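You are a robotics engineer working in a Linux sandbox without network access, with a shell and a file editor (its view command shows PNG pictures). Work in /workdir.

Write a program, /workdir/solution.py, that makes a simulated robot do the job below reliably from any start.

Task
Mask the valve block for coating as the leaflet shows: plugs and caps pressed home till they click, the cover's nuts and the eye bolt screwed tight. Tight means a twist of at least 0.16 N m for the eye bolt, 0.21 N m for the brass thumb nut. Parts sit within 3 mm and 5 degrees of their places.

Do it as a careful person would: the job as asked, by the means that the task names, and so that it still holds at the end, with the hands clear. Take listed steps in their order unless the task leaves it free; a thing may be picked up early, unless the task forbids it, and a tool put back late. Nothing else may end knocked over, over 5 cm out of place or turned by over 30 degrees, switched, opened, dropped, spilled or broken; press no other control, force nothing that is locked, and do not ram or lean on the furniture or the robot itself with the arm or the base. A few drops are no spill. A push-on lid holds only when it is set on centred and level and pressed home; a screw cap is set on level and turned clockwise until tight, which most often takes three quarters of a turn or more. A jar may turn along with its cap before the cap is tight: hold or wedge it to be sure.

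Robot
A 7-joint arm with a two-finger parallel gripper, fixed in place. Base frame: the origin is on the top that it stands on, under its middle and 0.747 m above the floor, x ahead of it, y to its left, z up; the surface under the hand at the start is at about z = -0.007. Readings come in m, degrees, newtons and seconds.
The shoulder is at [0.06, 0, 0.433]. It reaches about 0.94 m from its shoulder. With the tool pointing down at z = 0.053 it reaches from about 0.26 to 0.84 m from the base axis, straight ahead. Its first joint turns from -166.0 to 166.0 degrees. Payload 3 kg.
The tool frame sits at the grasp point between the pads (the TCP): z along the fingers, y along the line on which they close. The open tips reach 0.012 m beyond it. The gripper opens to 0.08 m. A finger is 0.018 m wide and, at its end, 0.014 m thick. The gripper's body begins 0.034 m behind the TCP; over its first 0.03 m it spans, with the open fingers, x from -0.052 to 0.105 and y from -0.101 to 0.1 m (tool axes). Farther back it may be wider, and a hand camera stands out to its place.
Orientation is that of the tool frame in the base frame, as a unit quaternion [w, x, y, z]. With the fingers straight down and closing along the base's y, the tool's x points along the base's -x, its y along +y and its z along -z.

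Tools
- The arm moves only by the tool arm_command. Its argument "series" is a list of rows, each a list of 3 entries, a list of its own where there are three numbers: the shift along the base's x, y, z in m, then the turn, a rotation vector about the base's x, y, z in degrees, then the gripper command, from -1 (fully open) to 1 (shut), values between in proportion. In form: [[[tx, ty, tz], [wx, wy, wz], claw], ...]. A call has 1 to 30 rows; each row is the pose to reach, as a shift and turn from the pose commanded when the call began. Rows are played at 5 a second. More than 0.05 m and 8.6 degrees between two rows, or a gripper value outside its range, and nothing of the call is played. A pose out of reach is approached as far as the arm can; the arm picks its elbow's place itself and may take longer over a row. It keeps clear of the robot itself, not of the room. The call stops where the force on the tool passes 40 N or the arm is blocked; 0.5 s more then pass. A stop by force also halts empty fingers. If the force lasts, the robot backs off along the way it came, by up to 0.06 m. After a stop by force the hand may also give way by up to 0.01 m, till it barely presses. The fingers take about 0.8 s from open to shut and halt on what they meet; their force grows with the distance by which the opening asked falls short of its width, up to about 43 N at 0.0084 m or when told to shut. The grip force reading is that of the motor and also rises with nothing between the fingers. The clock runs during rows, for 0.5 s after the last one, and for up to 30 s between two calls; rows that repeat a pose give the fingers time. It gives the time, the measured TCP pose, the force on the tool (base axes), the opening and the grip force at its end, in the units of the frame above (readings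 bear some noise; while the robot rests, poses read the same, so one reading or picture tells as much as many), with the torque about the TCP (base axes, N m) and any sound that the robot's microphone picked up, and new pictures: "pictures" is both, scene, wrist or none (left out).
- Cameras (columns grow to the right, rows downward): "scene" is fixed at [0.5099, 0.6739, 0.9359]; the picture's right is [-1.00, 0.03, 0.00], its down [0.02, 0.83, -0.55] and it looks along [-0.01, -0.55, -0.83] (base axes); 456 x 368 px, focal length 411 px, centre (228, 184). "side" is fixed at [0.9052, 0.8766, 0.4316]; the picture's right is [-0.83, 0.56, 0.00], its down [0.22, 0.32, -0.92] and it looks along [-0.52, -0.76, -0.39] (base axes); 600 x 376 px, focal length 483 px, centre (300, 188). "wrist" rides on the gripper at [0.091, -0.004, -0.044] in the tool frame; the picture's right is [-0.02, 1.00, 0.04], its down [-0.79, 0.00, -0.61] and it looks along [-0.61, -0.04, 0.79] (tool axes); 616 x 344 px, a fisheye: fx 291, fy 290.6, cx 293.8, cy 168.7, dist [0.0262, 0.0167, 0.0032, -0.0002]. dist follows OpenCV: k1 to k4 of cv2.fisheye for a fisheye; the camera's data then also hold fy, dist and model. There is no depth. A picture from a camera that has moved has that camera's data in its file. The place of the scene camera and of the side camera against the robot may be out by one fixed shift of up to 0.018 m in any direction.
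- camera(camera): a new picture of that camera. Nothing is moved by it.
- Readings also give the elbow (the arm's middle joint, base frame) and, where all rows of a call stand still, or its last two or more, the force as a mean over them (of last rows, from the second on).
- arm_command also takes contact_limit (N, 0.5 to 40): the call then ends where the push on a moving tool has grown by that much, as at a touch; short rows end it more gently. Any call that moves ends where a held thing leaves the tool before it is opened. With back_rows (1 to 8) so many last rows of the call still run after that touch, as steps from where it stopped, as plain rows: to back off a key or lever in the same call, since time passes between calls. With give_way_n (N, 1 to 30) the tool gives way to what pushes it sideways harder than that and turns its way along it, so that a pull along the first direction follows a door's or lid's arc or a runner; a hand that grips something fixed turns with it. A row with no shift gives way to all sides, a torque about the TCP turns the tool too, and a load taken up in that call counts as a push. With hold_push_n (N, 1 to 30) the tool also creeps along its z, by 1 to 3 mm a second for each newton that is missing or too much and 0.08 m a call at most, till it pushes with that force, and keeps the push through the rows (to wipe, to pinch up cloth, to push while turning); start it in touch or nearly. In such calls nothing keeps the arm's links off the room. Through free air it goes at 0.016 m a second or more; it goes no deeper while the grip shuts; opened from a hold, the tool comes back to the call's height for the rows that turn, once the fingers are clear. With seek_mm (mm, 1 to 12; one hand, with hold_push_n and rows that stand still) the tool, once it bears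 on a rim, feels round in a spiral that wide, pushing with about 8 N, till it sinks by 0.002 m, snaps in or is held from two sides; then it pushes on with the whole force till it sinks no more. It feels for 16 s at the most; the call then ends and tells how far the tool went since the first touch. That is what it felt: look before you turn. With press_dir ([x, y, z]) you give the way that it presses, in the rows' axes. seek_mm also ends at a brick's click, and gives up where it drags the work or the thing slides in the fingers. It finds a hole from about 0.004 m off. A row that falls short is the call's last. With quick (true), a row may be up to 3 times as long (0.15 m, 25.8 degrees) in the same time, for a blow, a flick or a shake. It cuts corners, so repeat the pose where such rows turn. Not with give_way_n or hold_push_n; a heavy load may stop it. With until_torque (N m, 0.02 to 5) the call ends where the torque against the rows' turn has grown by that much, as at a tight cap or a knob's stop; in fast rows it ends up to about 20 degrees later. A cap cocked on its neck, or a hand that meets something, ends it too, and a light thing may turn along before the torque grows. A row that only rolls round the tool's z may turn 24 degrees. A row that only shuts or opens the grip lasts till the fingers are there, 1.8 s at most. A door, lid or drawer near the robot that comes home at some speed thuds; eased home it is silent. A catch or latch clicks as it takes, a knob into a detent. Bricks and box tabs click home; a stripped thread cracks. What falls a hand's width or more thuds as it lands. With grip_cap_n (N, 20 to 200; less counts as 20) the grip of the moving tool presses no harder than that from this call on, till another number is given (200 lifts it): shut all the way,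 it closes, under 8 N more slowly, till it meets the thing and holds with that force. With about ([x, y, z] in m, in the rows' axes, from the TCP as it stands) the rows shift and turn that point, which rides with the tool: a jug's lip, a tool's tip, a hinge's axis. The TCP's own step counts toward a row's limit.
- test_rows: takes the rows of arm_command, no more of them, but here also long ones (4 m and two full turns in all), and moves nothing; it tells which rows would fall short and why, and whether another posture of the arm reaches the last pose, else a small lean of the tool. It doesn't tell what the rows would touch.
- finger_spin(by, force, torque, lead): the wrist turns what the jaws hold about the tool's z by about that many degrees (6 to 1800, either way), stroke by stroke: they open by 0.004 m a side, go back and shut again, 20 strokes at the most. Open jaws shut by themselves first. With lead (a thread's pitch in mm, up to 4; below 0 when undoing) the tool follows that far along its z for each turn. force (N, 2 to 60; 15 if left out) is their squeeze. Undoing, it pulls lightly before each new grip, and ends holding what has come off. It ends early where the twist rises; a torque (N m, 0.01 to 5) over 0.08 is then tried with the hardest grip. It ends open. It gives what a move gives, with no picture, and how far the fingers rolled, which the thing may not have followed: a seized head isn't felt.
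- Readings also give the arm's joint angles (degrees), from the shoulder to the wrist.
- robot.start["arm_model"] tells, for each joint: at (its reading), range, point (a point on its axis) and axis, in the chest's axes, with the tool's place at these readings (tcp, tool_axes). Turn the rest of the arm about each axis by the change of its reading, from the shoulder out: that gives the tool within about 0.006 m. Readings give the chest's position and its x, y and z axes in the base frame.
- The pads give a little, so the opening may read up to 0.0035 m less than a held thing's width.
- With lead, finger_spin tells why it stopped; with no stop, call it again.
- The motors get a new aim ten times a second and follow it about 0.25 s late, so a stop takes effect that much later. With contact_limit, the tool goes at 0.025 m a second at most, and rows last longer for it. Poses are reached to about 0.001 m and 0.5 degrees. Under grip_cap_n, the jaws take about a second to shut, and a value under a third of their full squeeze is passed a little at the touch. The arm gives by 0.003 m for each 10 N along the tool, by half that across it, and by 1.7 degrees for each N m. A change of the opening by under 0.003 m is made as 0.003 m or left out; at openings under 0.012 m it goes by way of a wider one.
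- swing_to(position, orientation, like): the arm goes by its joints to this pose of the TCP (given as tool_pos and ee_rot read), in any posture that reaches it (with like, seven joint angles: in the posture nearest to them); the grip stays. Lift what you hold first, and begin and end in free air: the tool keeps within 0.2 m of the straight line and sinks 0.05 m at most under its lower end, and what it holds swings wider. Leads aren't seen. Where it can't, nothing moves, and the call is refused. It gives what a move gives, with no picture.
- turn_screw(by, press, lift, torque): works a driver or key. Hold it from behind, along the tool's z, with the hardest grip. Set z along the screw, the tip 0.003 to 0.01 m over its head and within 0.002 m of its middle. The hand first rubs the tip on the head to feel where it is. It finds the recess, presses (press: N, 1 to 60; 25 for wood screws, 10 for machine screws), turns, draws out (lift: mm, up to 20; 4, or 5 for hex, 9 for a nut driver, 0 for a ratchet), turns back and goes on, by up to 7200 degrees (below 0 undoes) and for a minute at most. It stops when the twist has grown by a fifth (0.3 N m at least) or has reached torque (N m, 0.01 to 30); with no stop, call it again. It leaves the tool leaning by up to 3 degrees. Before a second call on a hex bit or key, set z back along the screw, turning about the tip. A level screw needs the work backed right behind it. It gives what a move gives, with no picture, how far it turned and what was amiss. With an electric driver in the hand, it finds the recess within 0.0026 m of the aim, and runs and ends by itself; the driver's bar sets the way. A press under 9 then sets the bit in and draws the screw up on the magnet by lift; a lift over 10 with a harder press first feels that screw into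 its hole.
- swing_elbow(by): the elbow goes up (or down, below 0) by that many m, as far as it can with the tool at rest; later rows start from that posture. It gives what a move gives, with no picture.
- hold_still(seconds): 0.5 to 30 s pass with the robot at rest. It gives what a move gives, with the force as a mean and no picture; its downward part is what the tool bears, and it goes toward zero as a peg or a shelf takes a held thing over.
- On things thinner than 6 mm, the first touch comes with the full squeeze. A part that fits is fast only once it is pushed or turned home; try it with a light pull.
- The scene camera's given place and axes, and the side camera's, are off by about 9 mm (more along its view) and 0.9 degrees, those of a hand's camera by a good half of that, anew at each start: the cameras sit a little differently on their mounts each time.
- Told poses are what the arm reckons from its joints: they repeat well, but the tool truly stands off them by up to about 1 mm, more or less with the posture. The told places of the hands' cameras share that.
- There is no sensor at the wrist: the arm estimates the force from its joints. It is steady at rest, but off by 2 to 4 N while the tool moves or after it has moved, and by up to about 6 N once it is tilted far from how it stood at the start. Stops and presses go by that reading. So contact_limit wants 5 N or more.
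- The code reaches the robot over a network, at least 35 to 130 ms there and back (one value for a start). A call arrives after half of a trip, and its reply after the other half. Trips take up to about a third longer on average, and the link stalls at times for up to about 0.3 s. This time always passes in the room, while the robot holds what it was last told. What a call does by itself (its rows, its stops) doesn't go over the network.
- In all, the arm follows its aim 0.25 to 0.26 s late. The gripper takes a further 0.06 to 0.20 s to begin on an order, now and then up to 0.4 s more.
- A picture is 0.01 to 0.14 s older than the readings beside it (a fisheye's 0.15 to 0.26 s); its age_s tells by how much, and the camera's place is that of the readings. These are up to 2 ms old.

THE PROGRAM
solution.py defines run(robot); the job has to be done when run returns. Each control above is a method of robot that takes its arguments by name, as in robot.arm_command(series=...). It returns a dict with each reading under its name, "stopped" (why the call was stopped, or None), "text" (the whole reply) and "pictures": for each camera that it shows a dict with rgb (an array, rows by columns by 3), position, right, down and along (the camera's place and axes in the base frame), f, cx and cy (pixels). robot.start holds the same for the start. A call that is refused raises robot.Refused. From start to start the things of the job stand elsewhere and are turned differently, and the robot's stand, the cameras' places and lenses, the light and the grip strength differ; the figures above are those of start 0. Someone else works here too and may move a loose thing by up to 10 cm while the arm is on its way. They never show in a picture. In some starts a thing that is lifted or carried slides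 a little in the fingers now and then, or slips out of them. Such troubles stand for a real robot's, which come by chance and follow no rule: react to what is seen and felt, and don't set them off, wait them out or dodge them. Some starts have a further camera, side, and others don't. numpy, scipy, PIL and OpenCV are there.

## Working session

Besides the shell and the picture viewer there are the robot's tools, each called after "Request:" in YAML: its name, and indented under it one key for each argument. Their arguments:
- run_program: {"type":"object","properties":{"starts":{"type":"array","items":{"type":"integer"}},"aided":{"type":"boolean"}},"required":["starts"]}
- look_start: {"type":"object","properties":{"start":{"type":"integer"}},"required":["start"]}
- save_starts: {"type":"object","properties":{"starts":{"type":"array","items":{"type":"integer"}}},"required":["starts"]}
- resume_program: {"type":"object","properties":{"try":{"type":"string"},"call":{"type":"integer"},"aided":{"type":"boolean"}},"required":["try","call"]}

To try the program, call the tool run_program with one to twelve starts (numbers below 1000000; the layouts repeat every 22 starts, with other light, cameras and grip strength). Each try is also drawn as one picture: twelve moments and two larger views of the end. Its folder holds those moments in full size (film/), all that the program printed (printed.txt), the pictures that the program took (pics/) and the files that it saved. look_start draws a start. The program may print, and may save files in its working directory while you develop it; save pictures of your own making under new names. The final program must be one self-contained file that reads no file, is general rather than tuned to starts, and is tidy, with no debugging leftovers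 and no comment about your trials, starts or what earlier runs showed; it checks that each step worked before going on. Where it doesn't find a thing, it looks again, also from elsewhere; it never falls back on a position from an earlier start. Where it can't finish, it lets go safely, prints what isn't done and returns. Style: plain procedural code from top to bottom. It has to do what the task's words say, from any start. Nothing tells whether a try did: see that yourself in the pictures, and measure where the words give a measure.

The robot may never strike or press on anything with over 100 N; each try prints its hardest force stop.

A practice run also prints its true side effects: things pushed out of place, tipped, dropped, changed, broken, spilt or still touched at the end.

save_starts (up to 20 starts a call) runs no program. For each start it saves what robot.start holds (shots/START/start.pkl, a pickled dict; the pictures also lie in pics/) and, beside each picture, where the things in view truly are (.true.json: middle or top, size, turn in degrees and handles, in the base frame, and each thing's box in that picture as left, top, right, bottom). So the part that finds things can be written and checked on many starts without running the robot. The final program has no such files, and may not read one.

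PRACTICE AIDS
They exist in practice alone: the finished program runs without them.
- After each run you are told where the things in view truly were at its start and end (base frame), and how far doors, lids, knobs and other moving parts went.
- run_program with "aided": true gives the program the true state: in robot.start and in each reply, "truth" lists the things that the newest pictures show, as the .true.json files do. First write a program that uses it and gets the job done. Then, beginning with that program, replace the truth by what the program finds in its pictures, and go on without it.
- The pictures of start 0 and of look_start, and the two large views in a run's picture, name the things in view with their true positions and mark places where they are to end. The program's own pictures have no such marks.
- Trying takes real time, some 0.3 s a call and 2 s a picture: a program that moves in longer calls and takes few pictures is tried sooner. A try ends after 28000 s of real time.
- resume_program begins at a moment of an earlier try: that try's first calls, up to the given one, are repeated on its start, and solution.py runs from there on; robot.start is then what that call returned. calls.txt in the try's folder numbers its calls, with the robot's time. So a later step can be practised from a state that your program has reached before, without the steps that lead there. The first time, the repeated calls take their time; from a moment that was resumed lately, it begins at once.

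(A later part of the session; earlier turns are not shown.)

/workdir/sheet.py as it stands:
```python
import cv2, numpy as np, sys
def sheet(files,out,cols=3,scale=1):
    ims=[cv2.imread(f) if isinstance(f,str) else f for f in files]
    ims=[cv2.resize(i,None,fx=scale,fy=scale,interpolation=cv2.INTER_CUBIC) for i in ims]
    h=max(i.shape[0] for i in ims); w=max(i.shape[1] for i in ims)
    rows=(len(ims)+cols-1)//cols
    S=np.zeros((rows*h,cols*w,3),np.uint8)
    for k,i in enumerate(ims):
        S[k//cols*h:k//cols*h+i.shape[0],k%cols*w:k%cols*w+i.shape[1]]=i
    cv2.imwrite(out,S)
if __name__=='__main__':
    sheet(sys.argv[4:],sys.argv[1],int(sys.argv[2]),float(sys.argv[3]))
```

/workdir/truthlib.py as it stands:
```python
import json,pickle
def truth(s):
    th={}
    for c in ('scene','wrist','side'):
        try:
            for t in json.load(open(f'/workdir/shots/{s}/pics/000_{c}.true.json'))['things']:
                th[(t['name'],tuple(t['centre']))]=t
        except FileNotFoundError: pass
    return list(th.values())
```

View /workdir/v/a.png

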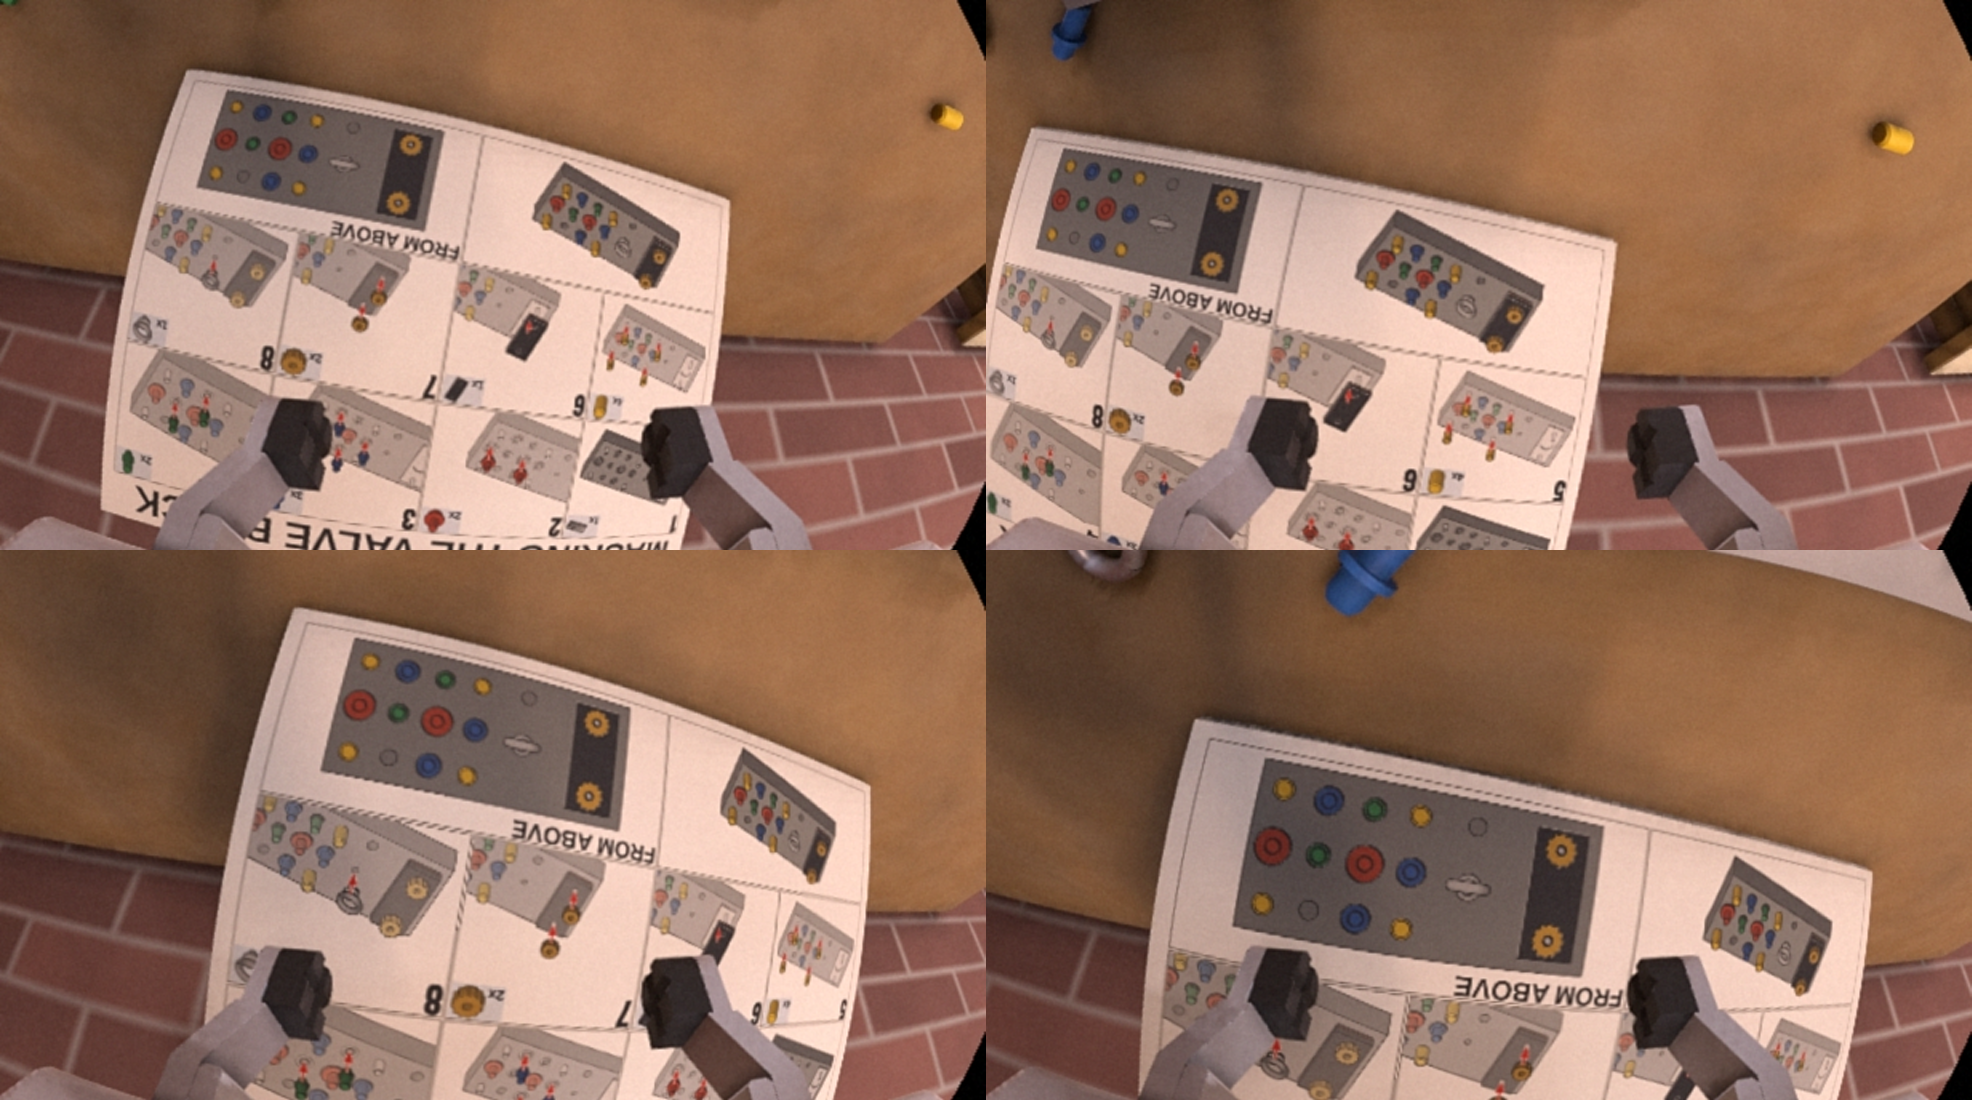

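View /workdir/v/b.png

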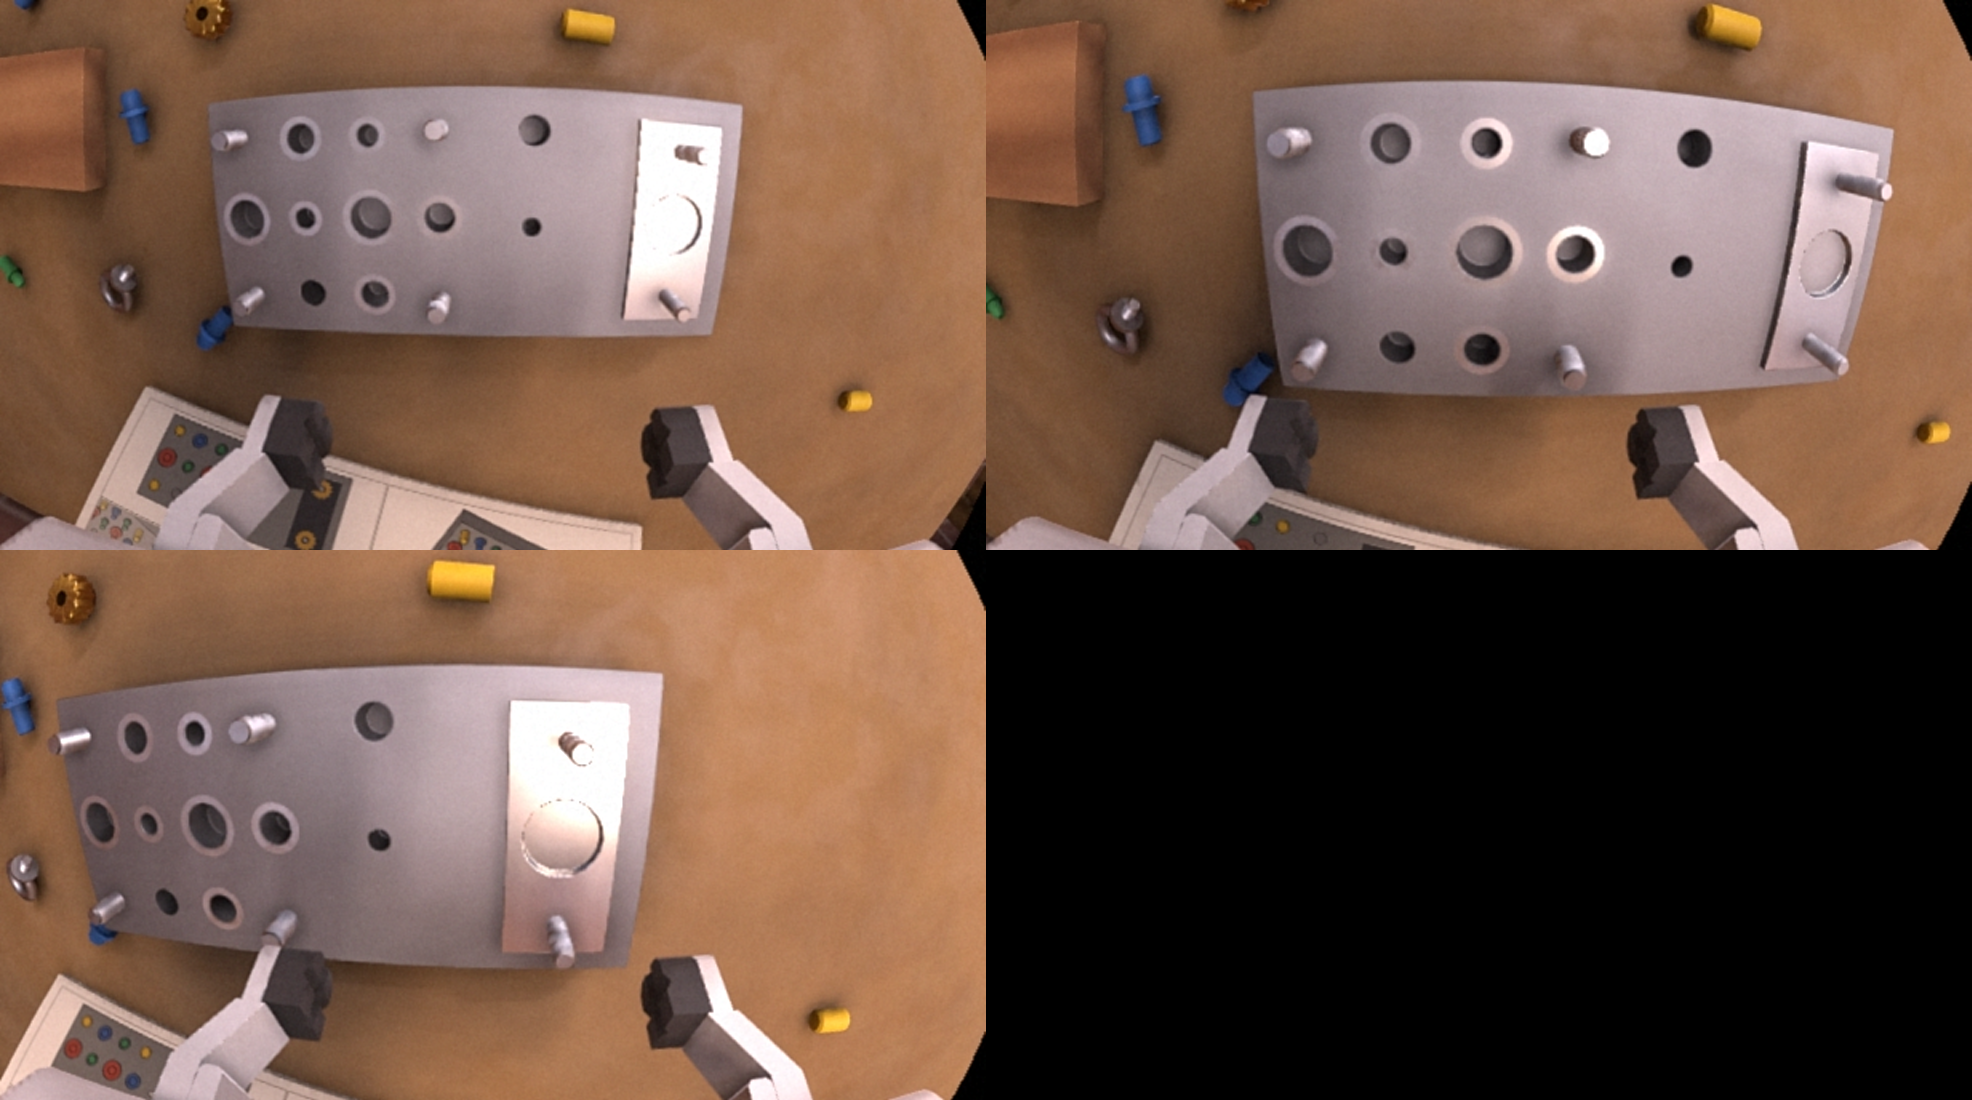

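```bash
cd /workdir; cat > solution.py <<'E'
import numpy as np, time, os, pickle, sys
from scipy.spatial.transform import Rotation as Rot
def quat(R):
    x,y,z,w=Rot.from_matrix(R).as_quat(); return [w,x,y,z]
def rot(q): return Rot.from_quat([q[1],q[2],q[3],q[0]]).as_matrix()
def frame(head,pitch):
    return Rot.from_euler('z',head,degrees=True).as_matrix()@Rot.from_euler('y',-pitch,degrees=True).as_matrix()@np.diag([-1.,1,-1])
def run(robot):
    log=[]
    def go(p,R,cams=('wrist',)):
        try: r=robot.swing_to(position=list(map(float,p)),orientation=list(map(float,quat(R))))
        except robot.Refused as e:
            print('refused',e); return
        r=robot.hold_still(seconds=.5)
        for c in cams:
            log.append((r,robot.camera(camera=c)['pictures'][c]))
        print(r['tool_pos'],r['joint angles'],r['stopped'])
    go([.37,.184,.05],frame(0,0))
    go([.45,.0,.07],frame(0,0))
    go([.53,-.09,.04],frame(0,0))
    go([.47,-.15,.04],frame(-90,0))
    go([.46,-.2,.02],frame(0,0))
    go([.41,-.276,.02],frame(0,0))
    go([.40,-.24,.02],frame(45,0))
    go([.39,-.32,.02],frame(-45,0))
    go([.34,-.26,.02],frame(-45,20))
    go([.36,-.276,.12],frame(0,0),())
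    go([.36,-.276,.12],frame(135,0),())
    go([.36,-.29,.02],frame(135,20))
    go([.36,-.276,.12],frame(135,0),())
    go([.40,0,.2],frame(0,0),())
    go([.43,.076,.07],frame(0,0))
    go([.42,.278,.06],frame(0,0))
    go([.35,.278,.04],frame(30,30))
    go([.50,.4,.3],frame(0,0),())
    go([.70,.58,.30],frame(-34,0),('side',))
    go([.66,.52,.25],frame(-34,0),('side',))
    go([.66,.52,.25],frame(56,0),('side',))
    go([.66,.52,.25],frame(146,0),('side',))
    r=robot.arm_command(series=[[[0,0,0],[0,0,0],1]]*2,pictures='wrist'); print(r['text'])
    r=robot.arm_command(series=[[[0,0,0],[0,0,0],.5]]*3,pictures='wrist'); print(r['text'])
    pickle.dump(log,open('log.pkl','wb'))
E
```

```text
(no output)
```

Request:
run_program:
  starts: [0]

```text
start 0: the program ran to its end; ended at 78 s after 61 calls; force stops 0; side effects: none; picture: runs/004_start0/film.png
truly, at the start (base frame, m): flange cover middle [0.372, 0.278, -0.001], turned -148.0 degrees; red masking plug middle [0.263, 0.058, 0.006], turned -105.0 degrees; red masking plug middle [0.301, 0.184, 0.006], turned -90.0 degrees; blue masking plug middle [0.396, -0.001, 0.002], turned -71.0 degrees; blue masking plug middle [0.535, -0.034, 0.002], turned 147.0 degrees; blue masking plug middle [0.257, -0.032, 0.002], turned 137.0 degrees; green masking plug middle [0.401, -0.2, 0.001], turned -160.0 degrees; green masking plug middle [0.237, -0.189, 0.0], turned -33.0 degrees; yellow stud cap middle [0.352, -0.276, 0.001], turned -134.0 degrees; yellow stud cap middle [0.814, 0.333, 0.001], turned 55.0 degrees; yellow stud cap middle [0.497, 0.243, 0.001], turned 54.0 degrees; yellow stud cap middle [0.478, 0.362, 0.001], turned 35.0 degrees; brass thumb nut middle [0.381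, 0.076, 0.002], turned 30.0 degrees; brass thumb nut middle [0.197, -0.25, 0.002], turned 51.0 degrees; eye bolt middle [0.473, -0.091, 0.001], turned 8.0 degrees; valve block middle [0.551, 0.147, 0.027], turned -120.0 degrees
truly, at the end (base frame, m): flange cover middle [0.372, 0.278, -0.001], turned -148.0 degrees; red masking plug middle [0.263, 0.058, 0.006], turned -105.0 degrees; red masking plug middle [0.301, 0.184, 0.006], turned -90.0 degrees; blue masking plug middle [0.396, -0.001, 0.002], turned -71.0 degrees; blue masking plug middle [0.535, -0.034, 0.002], turned 147.0 degrees; blue masking plug middle [0.257, -0.032, 0.002], turned 137.0 degrees; green masking plug middle [0.401, -0.2, 0.001], turned -160.0 degrees; yellow stud cap middle [0.352, -0.276, 0.001], turned -134.0 degrees; yellow stud cap middle [0.814, 0.333, 0.001], turned 55.0 degrees; yellow stud cap middle [0.497, 0.243, 0.001], turned 54.0 degrees; yellow stud cap middle [0.478, 0.362, 0.001], turned 35.0 degrees; brass thumb nut middle [0.381, 0.076, 0.002], turned 30.0 degrees; eye bolt middle [0.473, -0.091, 0.001], turned 8.0 degrees
 -8.0, 14.2] None
[0.4501, 0.0008, 0.0697] [2.6, 30.6, 0.7, 150.8, 14.6, -1.5, -11.6] None
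[0.5298, -0.0892, 0.0398] [-3.8, 40.7, -3.4, 132.9, 19.0, 6.7, -25.0] None
[0.4695, -0.1494, 0.04] [6.1, 41.4, -15.1, 134.6, 64.3, 11.3, 20.8] None
[0.4598, -0.1988, 0.0199] [-24.3, 42.5, 0.0, 137.1, 10.4, 0.1, -34.8] None
[0.4099, -0.2762, 0.02] [-36.2, 42.5, 0.1, 137.3, 11.1, 0.0, -47.2] None
[0.4, -0.2402, 0.0199] [-36.7, 41.5, -0.7, 142.2, -10.2, -3.8, -71.9] None
[0.39, -0.32, 0.0202] [-36.0, 43.4, -2.8, 133.6, 27.6, 3.6, -20.7] None
[0.34, -0.2597, 0.0198] [1.2, 48.0, -28.2, 136.6, 149.5, 21.7, -119.9] None
[0.36, -0.2759, 0.1197] [-2.0, 26.6, -29.8, 147.3, 55.1, 15.8, -82.9] None
[0.3601, -0.2758, 0.1199] [-54.4, 21.6, 7.3, 151.2, -20.9, 7.7, -162.0] None
[0.3601, -0.29, 0.0199] [-59.2, 42.9, 11.6, 130.0, -19.3, 29.2, -165.8] None
[0.3605, -0.2757, 0.1203] [-59.7, 22.0, 11.1, 150.5, -28.3, 8.9, -156.2] None
[0.4, 0.0002, 0.1999] [-77.9, -32.6, 93.2, 161.2, 66.0, 36.2, -45.0] None
[0.4298, 0.0756, 0.07] [13.5, 30.2, 2.2, 152.6, 19.3, -2.8, -3.8] None
[0.4201, 0.2773, 0.0601] [42.1, 35.6, -1.9, 139.2, 13.6, 5.4, 27.1] None
[0.3499, 0.2768, 0.0403] [106.6, 54.8, -40.2, 138.2, 162.6, 25.3, -106.8] None
[0.5003, 0.4002, 0.3001] [89.9, 26.1, -50.8, 115.3, 26.4, 50.6, 24.5] None
refused it found no way there; nothing moved
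[0.6604, 0.5197, 0.2495] [44.7, 62.0, -7.9, 48.2, 7.2, 70.3, 72.6] None
[0.6601, 0.5204, 0.2502] [33.6, 62.8, 15.4, 47.7, -14.5, 71.1, -10.2] None
[0.6598, 0.5203, 0.2501] [30.2, 63.6, 22.9, 48.1, -21.8, 71.5, -98.0] None
time_s: 76.8
tool_pos: [0.6598, 0.5204, 0.25]
ee_rot: [0.001, 0.957, -0.291, 0.003]
wrist_force: [-0.3, -0.1, -0.7]
mean force: [-0.15, -0.04, -0.76]
wrist_torque: [0.03, 0.03, 0.17]
opening: 0.0
gripper_force: 32.6
joint angles: [30.2, 63.6, 22.9, 48.1, -21.8, 71.5, -98.0]
elbow: [0.3179, 0.1868, 0.506]
joints allow a turn about the tool's z of: [230.0, -110.0]
chest position: [0.0001, -0.0001, 0.4328]
chest axes: [[1.0, 0.0, 0.0], [0.0, 1.0, 0.0], [0.0, 0.0, 1.0]]
time_s: 78.2
tool_pos: [0.6598, 0.5203, 0.25]
ee_rot: [0.001, 0.957, -0.291, 0.003]
wrist_force: [-0.2, -0.1, -0.8]
mean force: [-0.17, -0.04, -0.74]
wrist_torque: [0.02, 0.04, 0.16]
opening: 0.0199
gripper_force: 0.0
joint angles: [30.2, 63.6, 22.9, 48.1, -21.8, 71.5, -98.0]
elbow: [0.3179, 0.1868, 0.506]
joints allow a turn about the tool's z of: [230.0, -110.0]
chest position: [0.0001, -0.0001, 0.4328]
chest axes: [[1.0, 0.0, 0.0], [0.0, 1.0, 0.0], [0.0, 0.0, 1.0]]
```

```bash
cd /workdir; R=runs/004_start0; ls $R/pics | grep png | tr '\n' ' '; python3 sheet.py v/a.png 3 1 $(ls $R/pics/*wrist.png | tail -n +2);  python3 - <<'E'
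import cv2,glob
from sheet import sheet
f=sorted(glob.glob('runs/004_start0/pics/*side.png'))[1:]
sheet(f,'v/b.png',2,1.5)
E
```

```text
000_scene.png 000_side.png 000_wrist.png 003_wrist.png 007_wrist.png 010_wrist.png 014_wrist.png 017_wrist.png 021_wrist.png 024_wrist.png 028_wrist.png 032_wrist.png 040_wrist.png 049_wrist.png 052_wrist.png 056_wrist.png 063_side.png 067_side.png 070_side.png 071_wrist.png 073_wrist.png 
```

View /workdir/v/a.png

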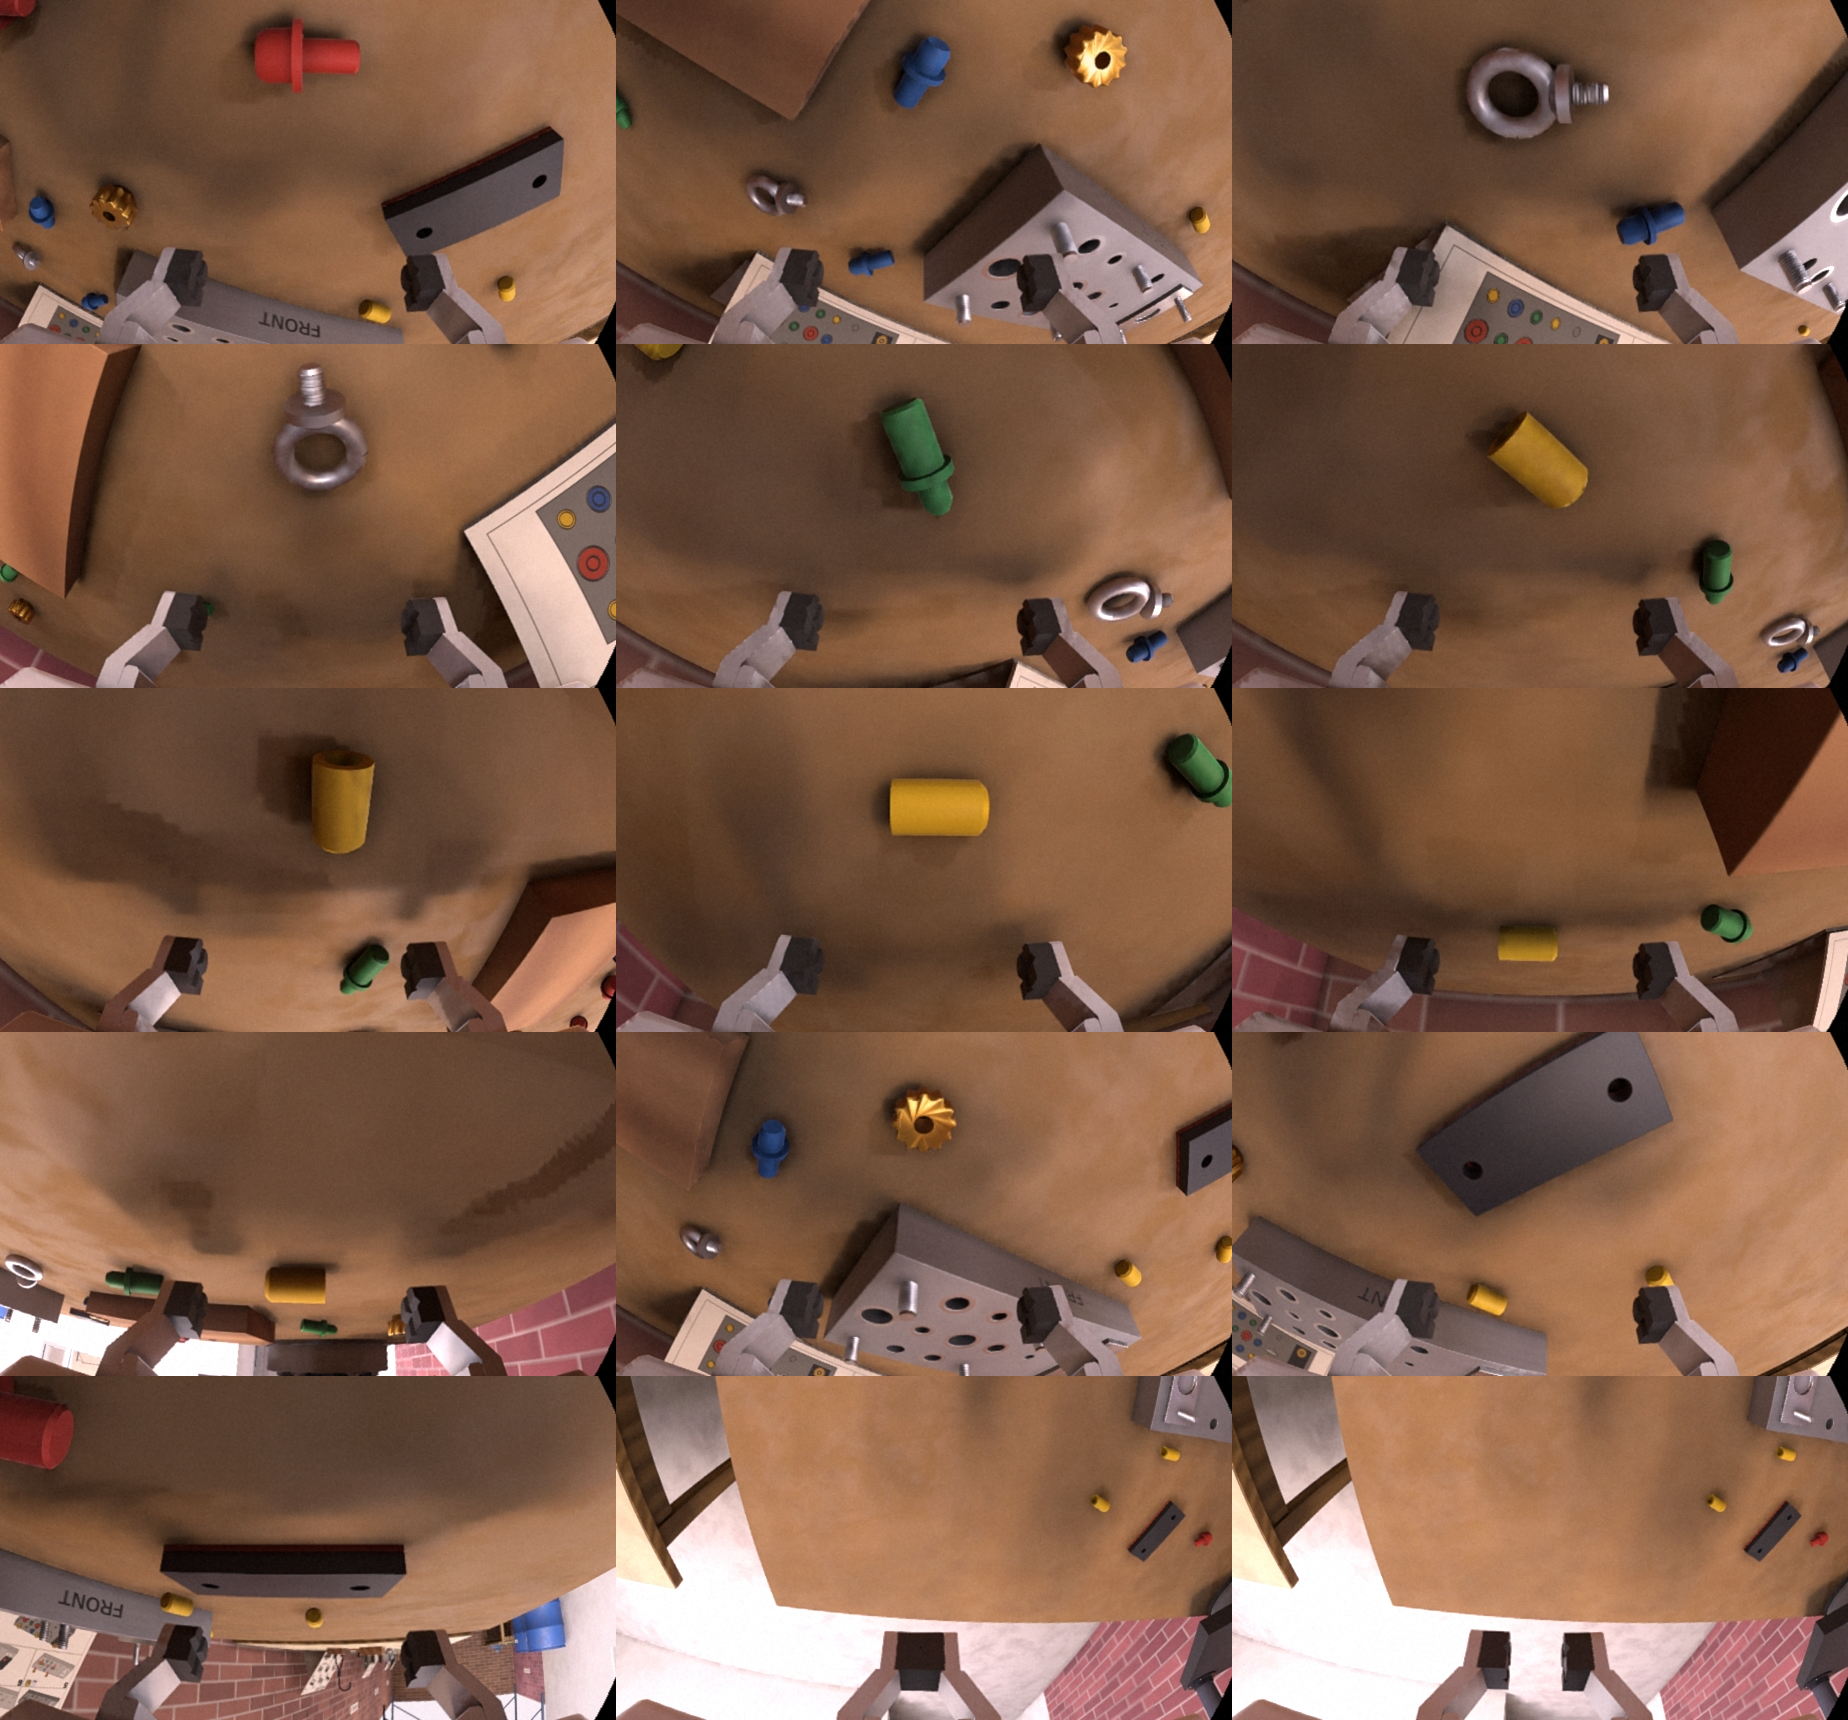

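View /workdir/v/b.png

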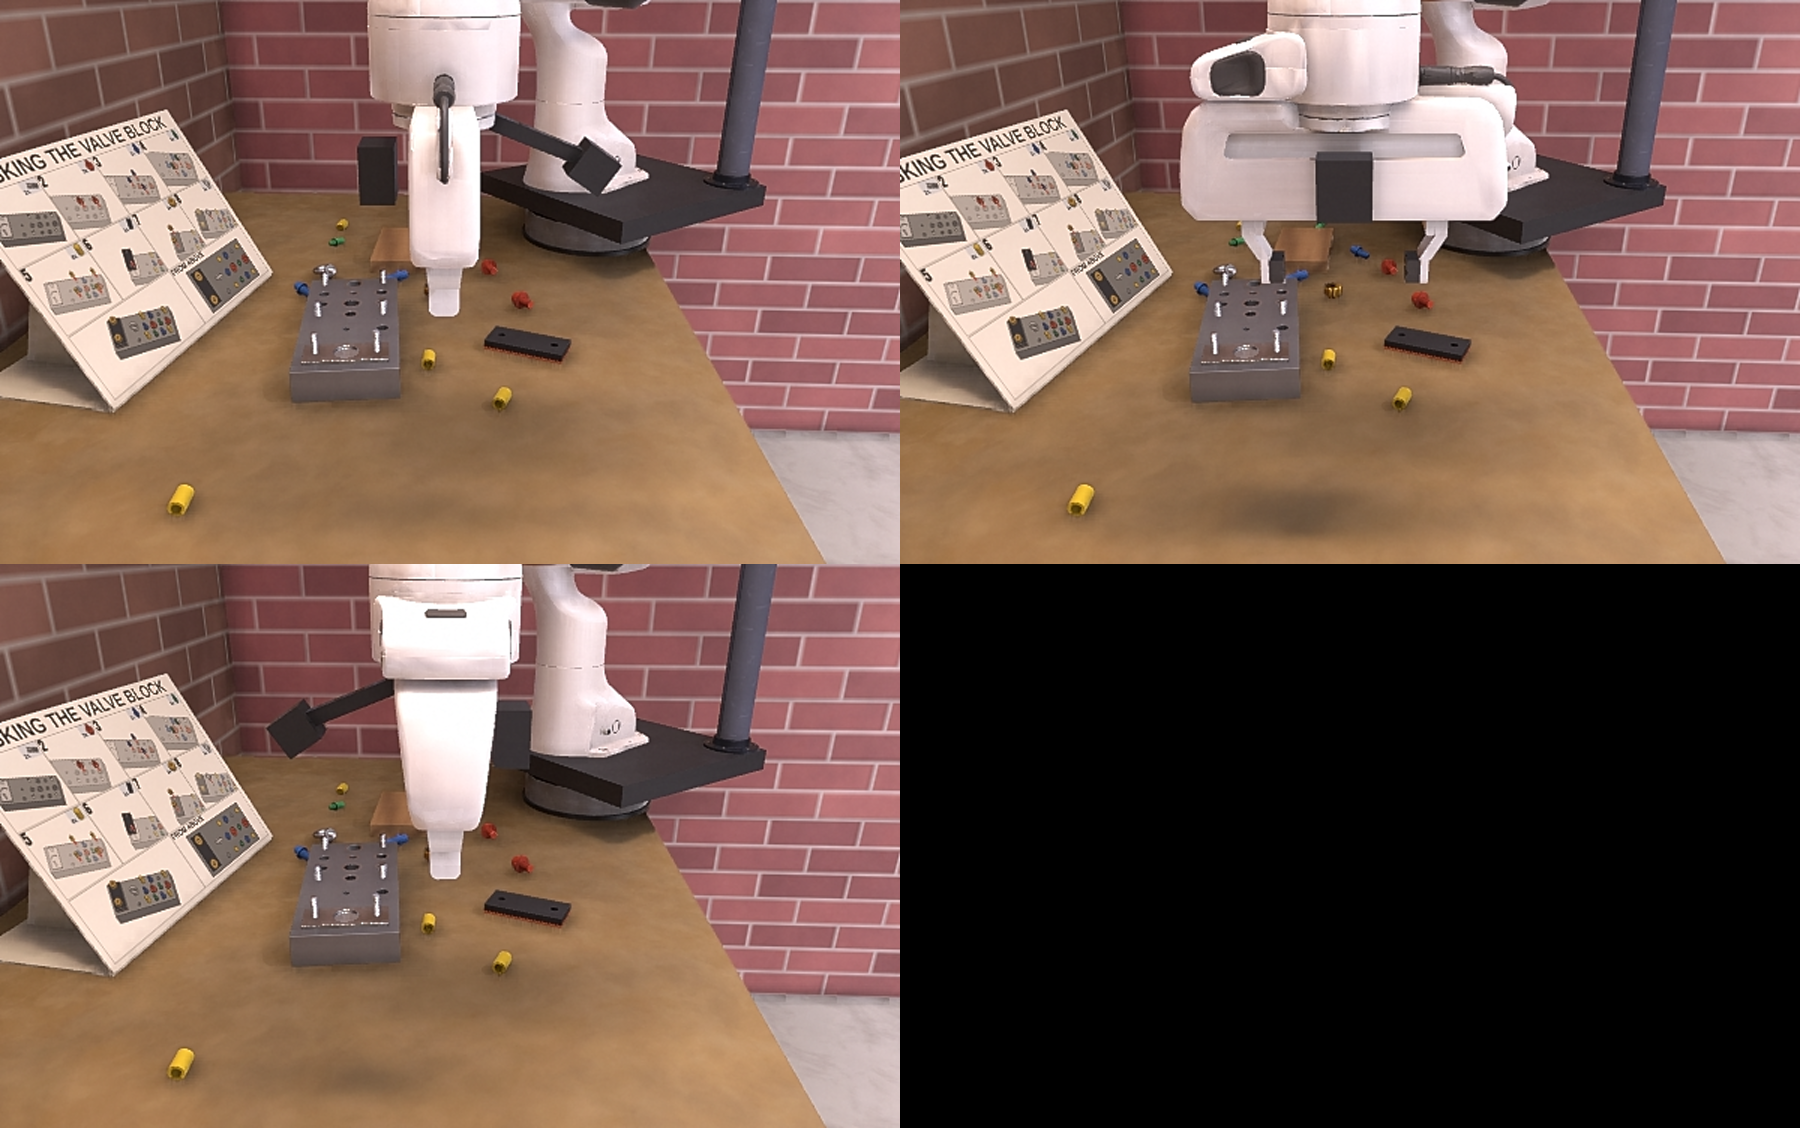

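```bash
cd /workdir; python3 - <<'E'
import pkgutil
print(sorted(m.name for m in pkgutil.iter_modules() if 'site-packages' in str(m.module_finder)))
import pickle,numpy as np
from truthlib import *
for s in range(26):
    d=pickle.load(open(f'shots/{s}/start.pkl','rb'))
    o=[]
    for c in('scene','side'):
        p=d['pictures'][c]; a=p['position']+p['along']*(-p['position'][2]/p['along'][2])
        o.append((p['position'].round(2).tolist(),a[:2].round(2).tolist(),p['f']))
    cen=np.mean([t['centre'][:2] for t in truth(s)],0).round(2)
    print(s,o,cen, d['chest position'], d['arm_model']['point'][0])
E
which gcc cc g++ clang
```

```text
['OpenGL', 'PIL', 'absl', 'etils', 'fsspec', 'glfw', 'importlib_resources', 'mujoco', 'numpy', 'scipy', 'typing_extensions', 'zipp']
0 [([0.51, 0.67, 0.94], [0.49, 0.05], 411.4), ([0.91, 0.88, 0.43], [0.33, 0.03], 482.8)] [0.41 0.04] [0.0001, -0.0001, 0.4328] [0.06, 0.0, 0.0]
1 [([-0.22, 0.34, 0.9], [0.44, 0.24], 347.6), ([0.96, -0.57, 0.37], [0.29, 0.52], 516.5)] [0.48 0.18] [0.0, 0.0, 0.4332] [0.06, 0.0, 0.0]
2 [([-0.37, -0.26, 0.6], [0.52, -0.37], 462.5), ([0.34, -1.19, 0.38], [0.42, 0.02], 516.5)] [ 0.45 -0.37] [-0.0001, 0.0001, 0.4329] [0.06, 0.0, 0.0]
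3 [([0.6, 0.63, 0.71], [0.25, -0.03], 350.5), ([-0.4, -0.88, 0.36], [0.61, 0.16], 516.5)] [ 0.3  -0.23] [-0.0002, -0.0001, 0.4331] [0.06, 0.0, 0.0]
4 [([0.66, -0.71, 0.73], [0.33, 0.22], 464.6), ([-0.3, 0.74, 0.44], [0.42, 0.07], 463.2)] [0.42 0.07] [-0.0001, -0.0, 0.4332] [0.06, 0.0, 0.0]
5 [([0.22, 0.48, 0.69], [0.13, -0.03], 209.1), ([0.41, 0.2, 1.13], [0.32, -0.03], 433.5)] [ 0.42 -0.08] [0.0, 0.0, 0.4329] [0.06, 0.0, 0.0]
6 [([0.59, -0.86, 0.83], [0.48, 0.05], 409.8), ([-0.19, 0.72, 0.45], [0.47, -0.01], 481.0)] [ 0.59 -0.17] [-0.0002, -0.0001, 0.433] [0.06, 0.0, 0.0]
7 [([1.13, -0.27, 0.63], [0.29, 0.3], 445.8), ([-0.33, 0.64, 0.36], [0.66, 0.09], 479.2)] [0.5  0.26] [0.0001, 0.0, 0.4329] [0.06, 0.0, 0.0]
8 [([0.94, -0.51, 1.13], [0.35, 0.24], 505.5), ([0.88, -0.63, 0.34], [0.23, 0.56], 516.5)] [0.47 0.13] [0.0001, 0.0001, 0.4331] [0.06, 0.0, 0.0]
9 [([0.91, -0.4, 0.81], [0.39, 0.25], 418.1), ([-0.69, 0.63, 0.66], [0.48, 0.14], 516.5)] [0.51 0.11] [0.0, 0.0, 0.4329] [0.06, 0.0, 0.0]
10 [([0.31, 1.05, 0.67], [0.27, 0.22], 408.7), ([-0.23, 1.36, 0.59], [0.45, 0.11], 516.5)] [0.32 0.21] [-0.0, -0.0001, 0.433] [0.06, 0.0, 0.0]
11 [([0.83, -0.44, 0.89], [0.41, 0.3], 377.8), ([-0.54, 0.6, 0.46], [0.36, 0.22], 428.6)] [0.55 0.2 ] [0.0001, -0.0, 0.433] [0.06, 0.0, 0.0]
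12 [([1.2, 0.52, 0.71], [0.43, 0.23], 407.7), ([-0.02, 0.99, 0.37], [0.63, 0.16], 516.5)] [0.42 0.28] [-0.0, 0.0, 0.433] [0.06, 0.0, 0.0]
13 [([1.21, 0.74, 1.0], [0.3, 0.31], 505.5), ([1.12, 0.8, 0.37], [0.1, 0.15], 509.0)] [0.28 0.38] [0.0001, 0.0, 0.433] [0.06, 0.0, 0.0]
14 [([1.05, -0.52, 0.76], [0.35, 0.08], 436.7), ([-0.15, 0.59, 0.39], [0.68, -0.05], 516.5)] [0.59 0.12] [-0.0, 0.0, 0.4331] [0.06, 0.0, 0.0]
15 [([0.56, -0.94, 0.59], [0.41, -0.05], 444.9), ([0.06, 0.51, 0.52], [0.47, -0.18], 428.8)] [ 0.54 -0.18] [-0.0001, 0.0, 0.433] [0.06, 0.0, 0.0]
16 [([1.13, 0.39, 0.83], [0.29, 0.14], 424.2), ([0.34, -0.7, 0.33], [0.55, 0.92], 516.5)] [0.42 0.28] [-0.0002, -0.0001, 0.433] [0.06, 0.0, 0.0]
17 [([1.14, -0.17, 0.75], [0.46, 0.19], 392.0), ([-0.09, -0.4, 0.54], [0.8, 0.19], 516.5)] [0.56 0.15] [0.0001, -0.0001, 0.4331] [0.06, 0.0, 0.0]
18 [([1.1, 0.35, 0.84], [0.45, 0.11], 384.5), ([0.6, -0.2, 1.43], [0.46, 0.24], 474.5)] [0.55 0.19] [-0.0001, -0.0001, 0.4331] [0.06, 0.0, 0.0]
19 [([0.46, -0.76, 0.8], [0.48, 0.08], 368.5), ([-0.16, 0.94, 0.36], [0.28, -0.02], 439.8)] [ 0.44 -0.08] [-0.0001, -0.0, 0.433] [0.06, 0.0, 0.0]
20 [([0.88, 0.98, 0.71], [0.32, 0.31], 430.1), ([1.03, 1.49, 0.45], [0.15, -0.1], 516.5)] [0.34 0.4 ] [-0.0001, 0.0, 0.4328] [0.06, 0.0, 0.0]
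21 [([1.12, -0.47, 0.68], [0.48, 0.24], 504.0), ([-0.47, 0.29, 0.55], [0.47, 0.3], 487.0)] [0.57 0.13] [-0.0001, -0.0, 0.4329] [0.06, 0.0, 0.0]
22 [([0.65, 0.87, 0.71], [0.42, 0.03], 397.5), ([0.86, 1.62, 0.83], [0.37, -0.11], 516.5)] [0.39 0.02] [-0.0002, -0.0001, 0.433] [0.06, 0.0, 0.0]
23 [([1.02, -0.34, 0.69], [0.38, 0.32], 413.9), ([-0.39, 0.65, 0.43], [0.46, 0.19], 442.7)] [0.48 0.18] [-0.0, -0.0002, 0.4328] [0.06, 0.0, 0.0]
24 [([0.47, -0.98, 0.76], [0.37, -0.24], 400.6), ([-0.39, -0.11, 0.49], [0.56, -0.41], 502.3)] [ 0.45 -0.37] [0.0001, -0.0003, 0.433] [0.06, 0.0, 0.0]
25 [([0.1, -0.74, 0.94], [0.25, -0.06], 343.7), ([0.42, 1.16, 0.56], [0.18, -0.19], 516.5)] [ 0.31 -0.21] [0.0, 0.0, 0.4329] [0.06, 0.0, 0.0]which: no gcc in (/usr/local/sbin:/usr/local/bin:/usr/sbin:/usr/bin:/sbin:/bin)
which: no cc in (/usr/local/sbin:/usr/local/bin:/usr/sbin:/usr/bin:/sbin:/bin)
which: no g++ in (/usr/local/sbin:/usr/local/bin:/usr/sbin:/usr/bin:/sbin:/bin)
which: no clang in (/usr/local/sbin:/usr/local/bin:/usr/sbin:/usr/bin:/sbin:/bin)
```

```bash
mkdir -p /workdir/src; cd /workdir; cat > dev0.py <<'E'
import numpy as np, cv2, pickle, json
from scipy.spatial.transform import Rotation as Rot
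def axes(p): return np.stack([p['right'],p['down'],p['along']],1)
def project(p,X):
    c=(np.asarray(X,float)-p['position'])@axes(p)
    if p.get('model')=='fisheye':
        r=np.hypot(c[...,0],c[...,1])+1e-12; th=np.arctan2(r,c[...,2]); k=p['dist']; t2=th*th
        s=th*(1+t2*(k[0]+t2*(k[1]+t2*(k[2]+t2*k[3]))))/r
    else: s=1/c[...,2]
    return np.stack([p['cx']+p['f']*s*c[...,0],p['cy']+p.get('fy',p['f'])*s*c[...,1]],-1)
def rect(p,c,u,v,w,h,res):
    a,b=np.meshgrid(np.arange(-w/2,w/2,res),np.arange(-h/2,h/2,res))
    uv=project(p,np.array(c)+a[...,None]*np.array(u)+b[...,None]*np.array(v)).astype(np.float32)
    return cv2.remap(p['rgb'],uv[...,0],uv[...,1],cv2.INTER_CUBIC)[...,::-1].copy()
def rot(q): return Rot.from_quat([q[1],q[2],q[3],q[0]]).as_matrix()
def grid(im,res,step):
    h,w=im.shape[:2]; o=im.copy()
    for k in range(-60,60):
        x=int(round(w/2+k*step/res)); y=int(round(h/2+k*step/res))
        c=(0,255,255) if k==0 else (255,255,255) if k%5==0 else (128,128,128)
        cv2.line(o,(x,0),(x,h),c); cv2.line(o,(0,y),(w,y),c)
    return cv2.addWeighted(im,.7,o,.3,0)
E
python3 - <<'E'
from dev0 import *
from sheet import sheet
log=pickle.load(open('runs/004_start0/log.pkl','rb'))
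ims=[]
for i,c,yaw,tilt in [(0,[.301,.184,.0056],-90,90),(1,[.396,-.001,.002],-71,102),(4,[.401,-.2,.0005],-160,96),(7,[.352,-.276,.0007],-134,90),(2,[.473,-.091,.001],8,101),(10,[.381,.076,.01],0,90)]:
    R=Rot.from_euler('xz',[tilt,yaw],degrees=True).as_matrix()
    if i!=2:
        a={0:90,1:-25,4:200,7:46,10:0}[i]
        R=Rot.from_euler('xz',[tilt,a+90],degrees=True).as_matrix()
    ims.append(grid(rect(log[i][1],c,R[:,2],R[:,0],.06,.05,.0001),.0001,.001))
sheet(ims,'v/a.png',3)
ims=[]
for r,p in log[-3:]:
    R=rot(r['ee_rot']); u=R[:,0] if abs(R[:,0]@p['right'])>.7 else R[:,1]
    ims.append(grid(rect(p,np.array(r['tool_pos'])-R[:,2]*.05,u,R[:,2],.27,.2,.0003),.0003,.01))
sheet(ims,'v/b.png',2)
E
```

```text
(no output)
```

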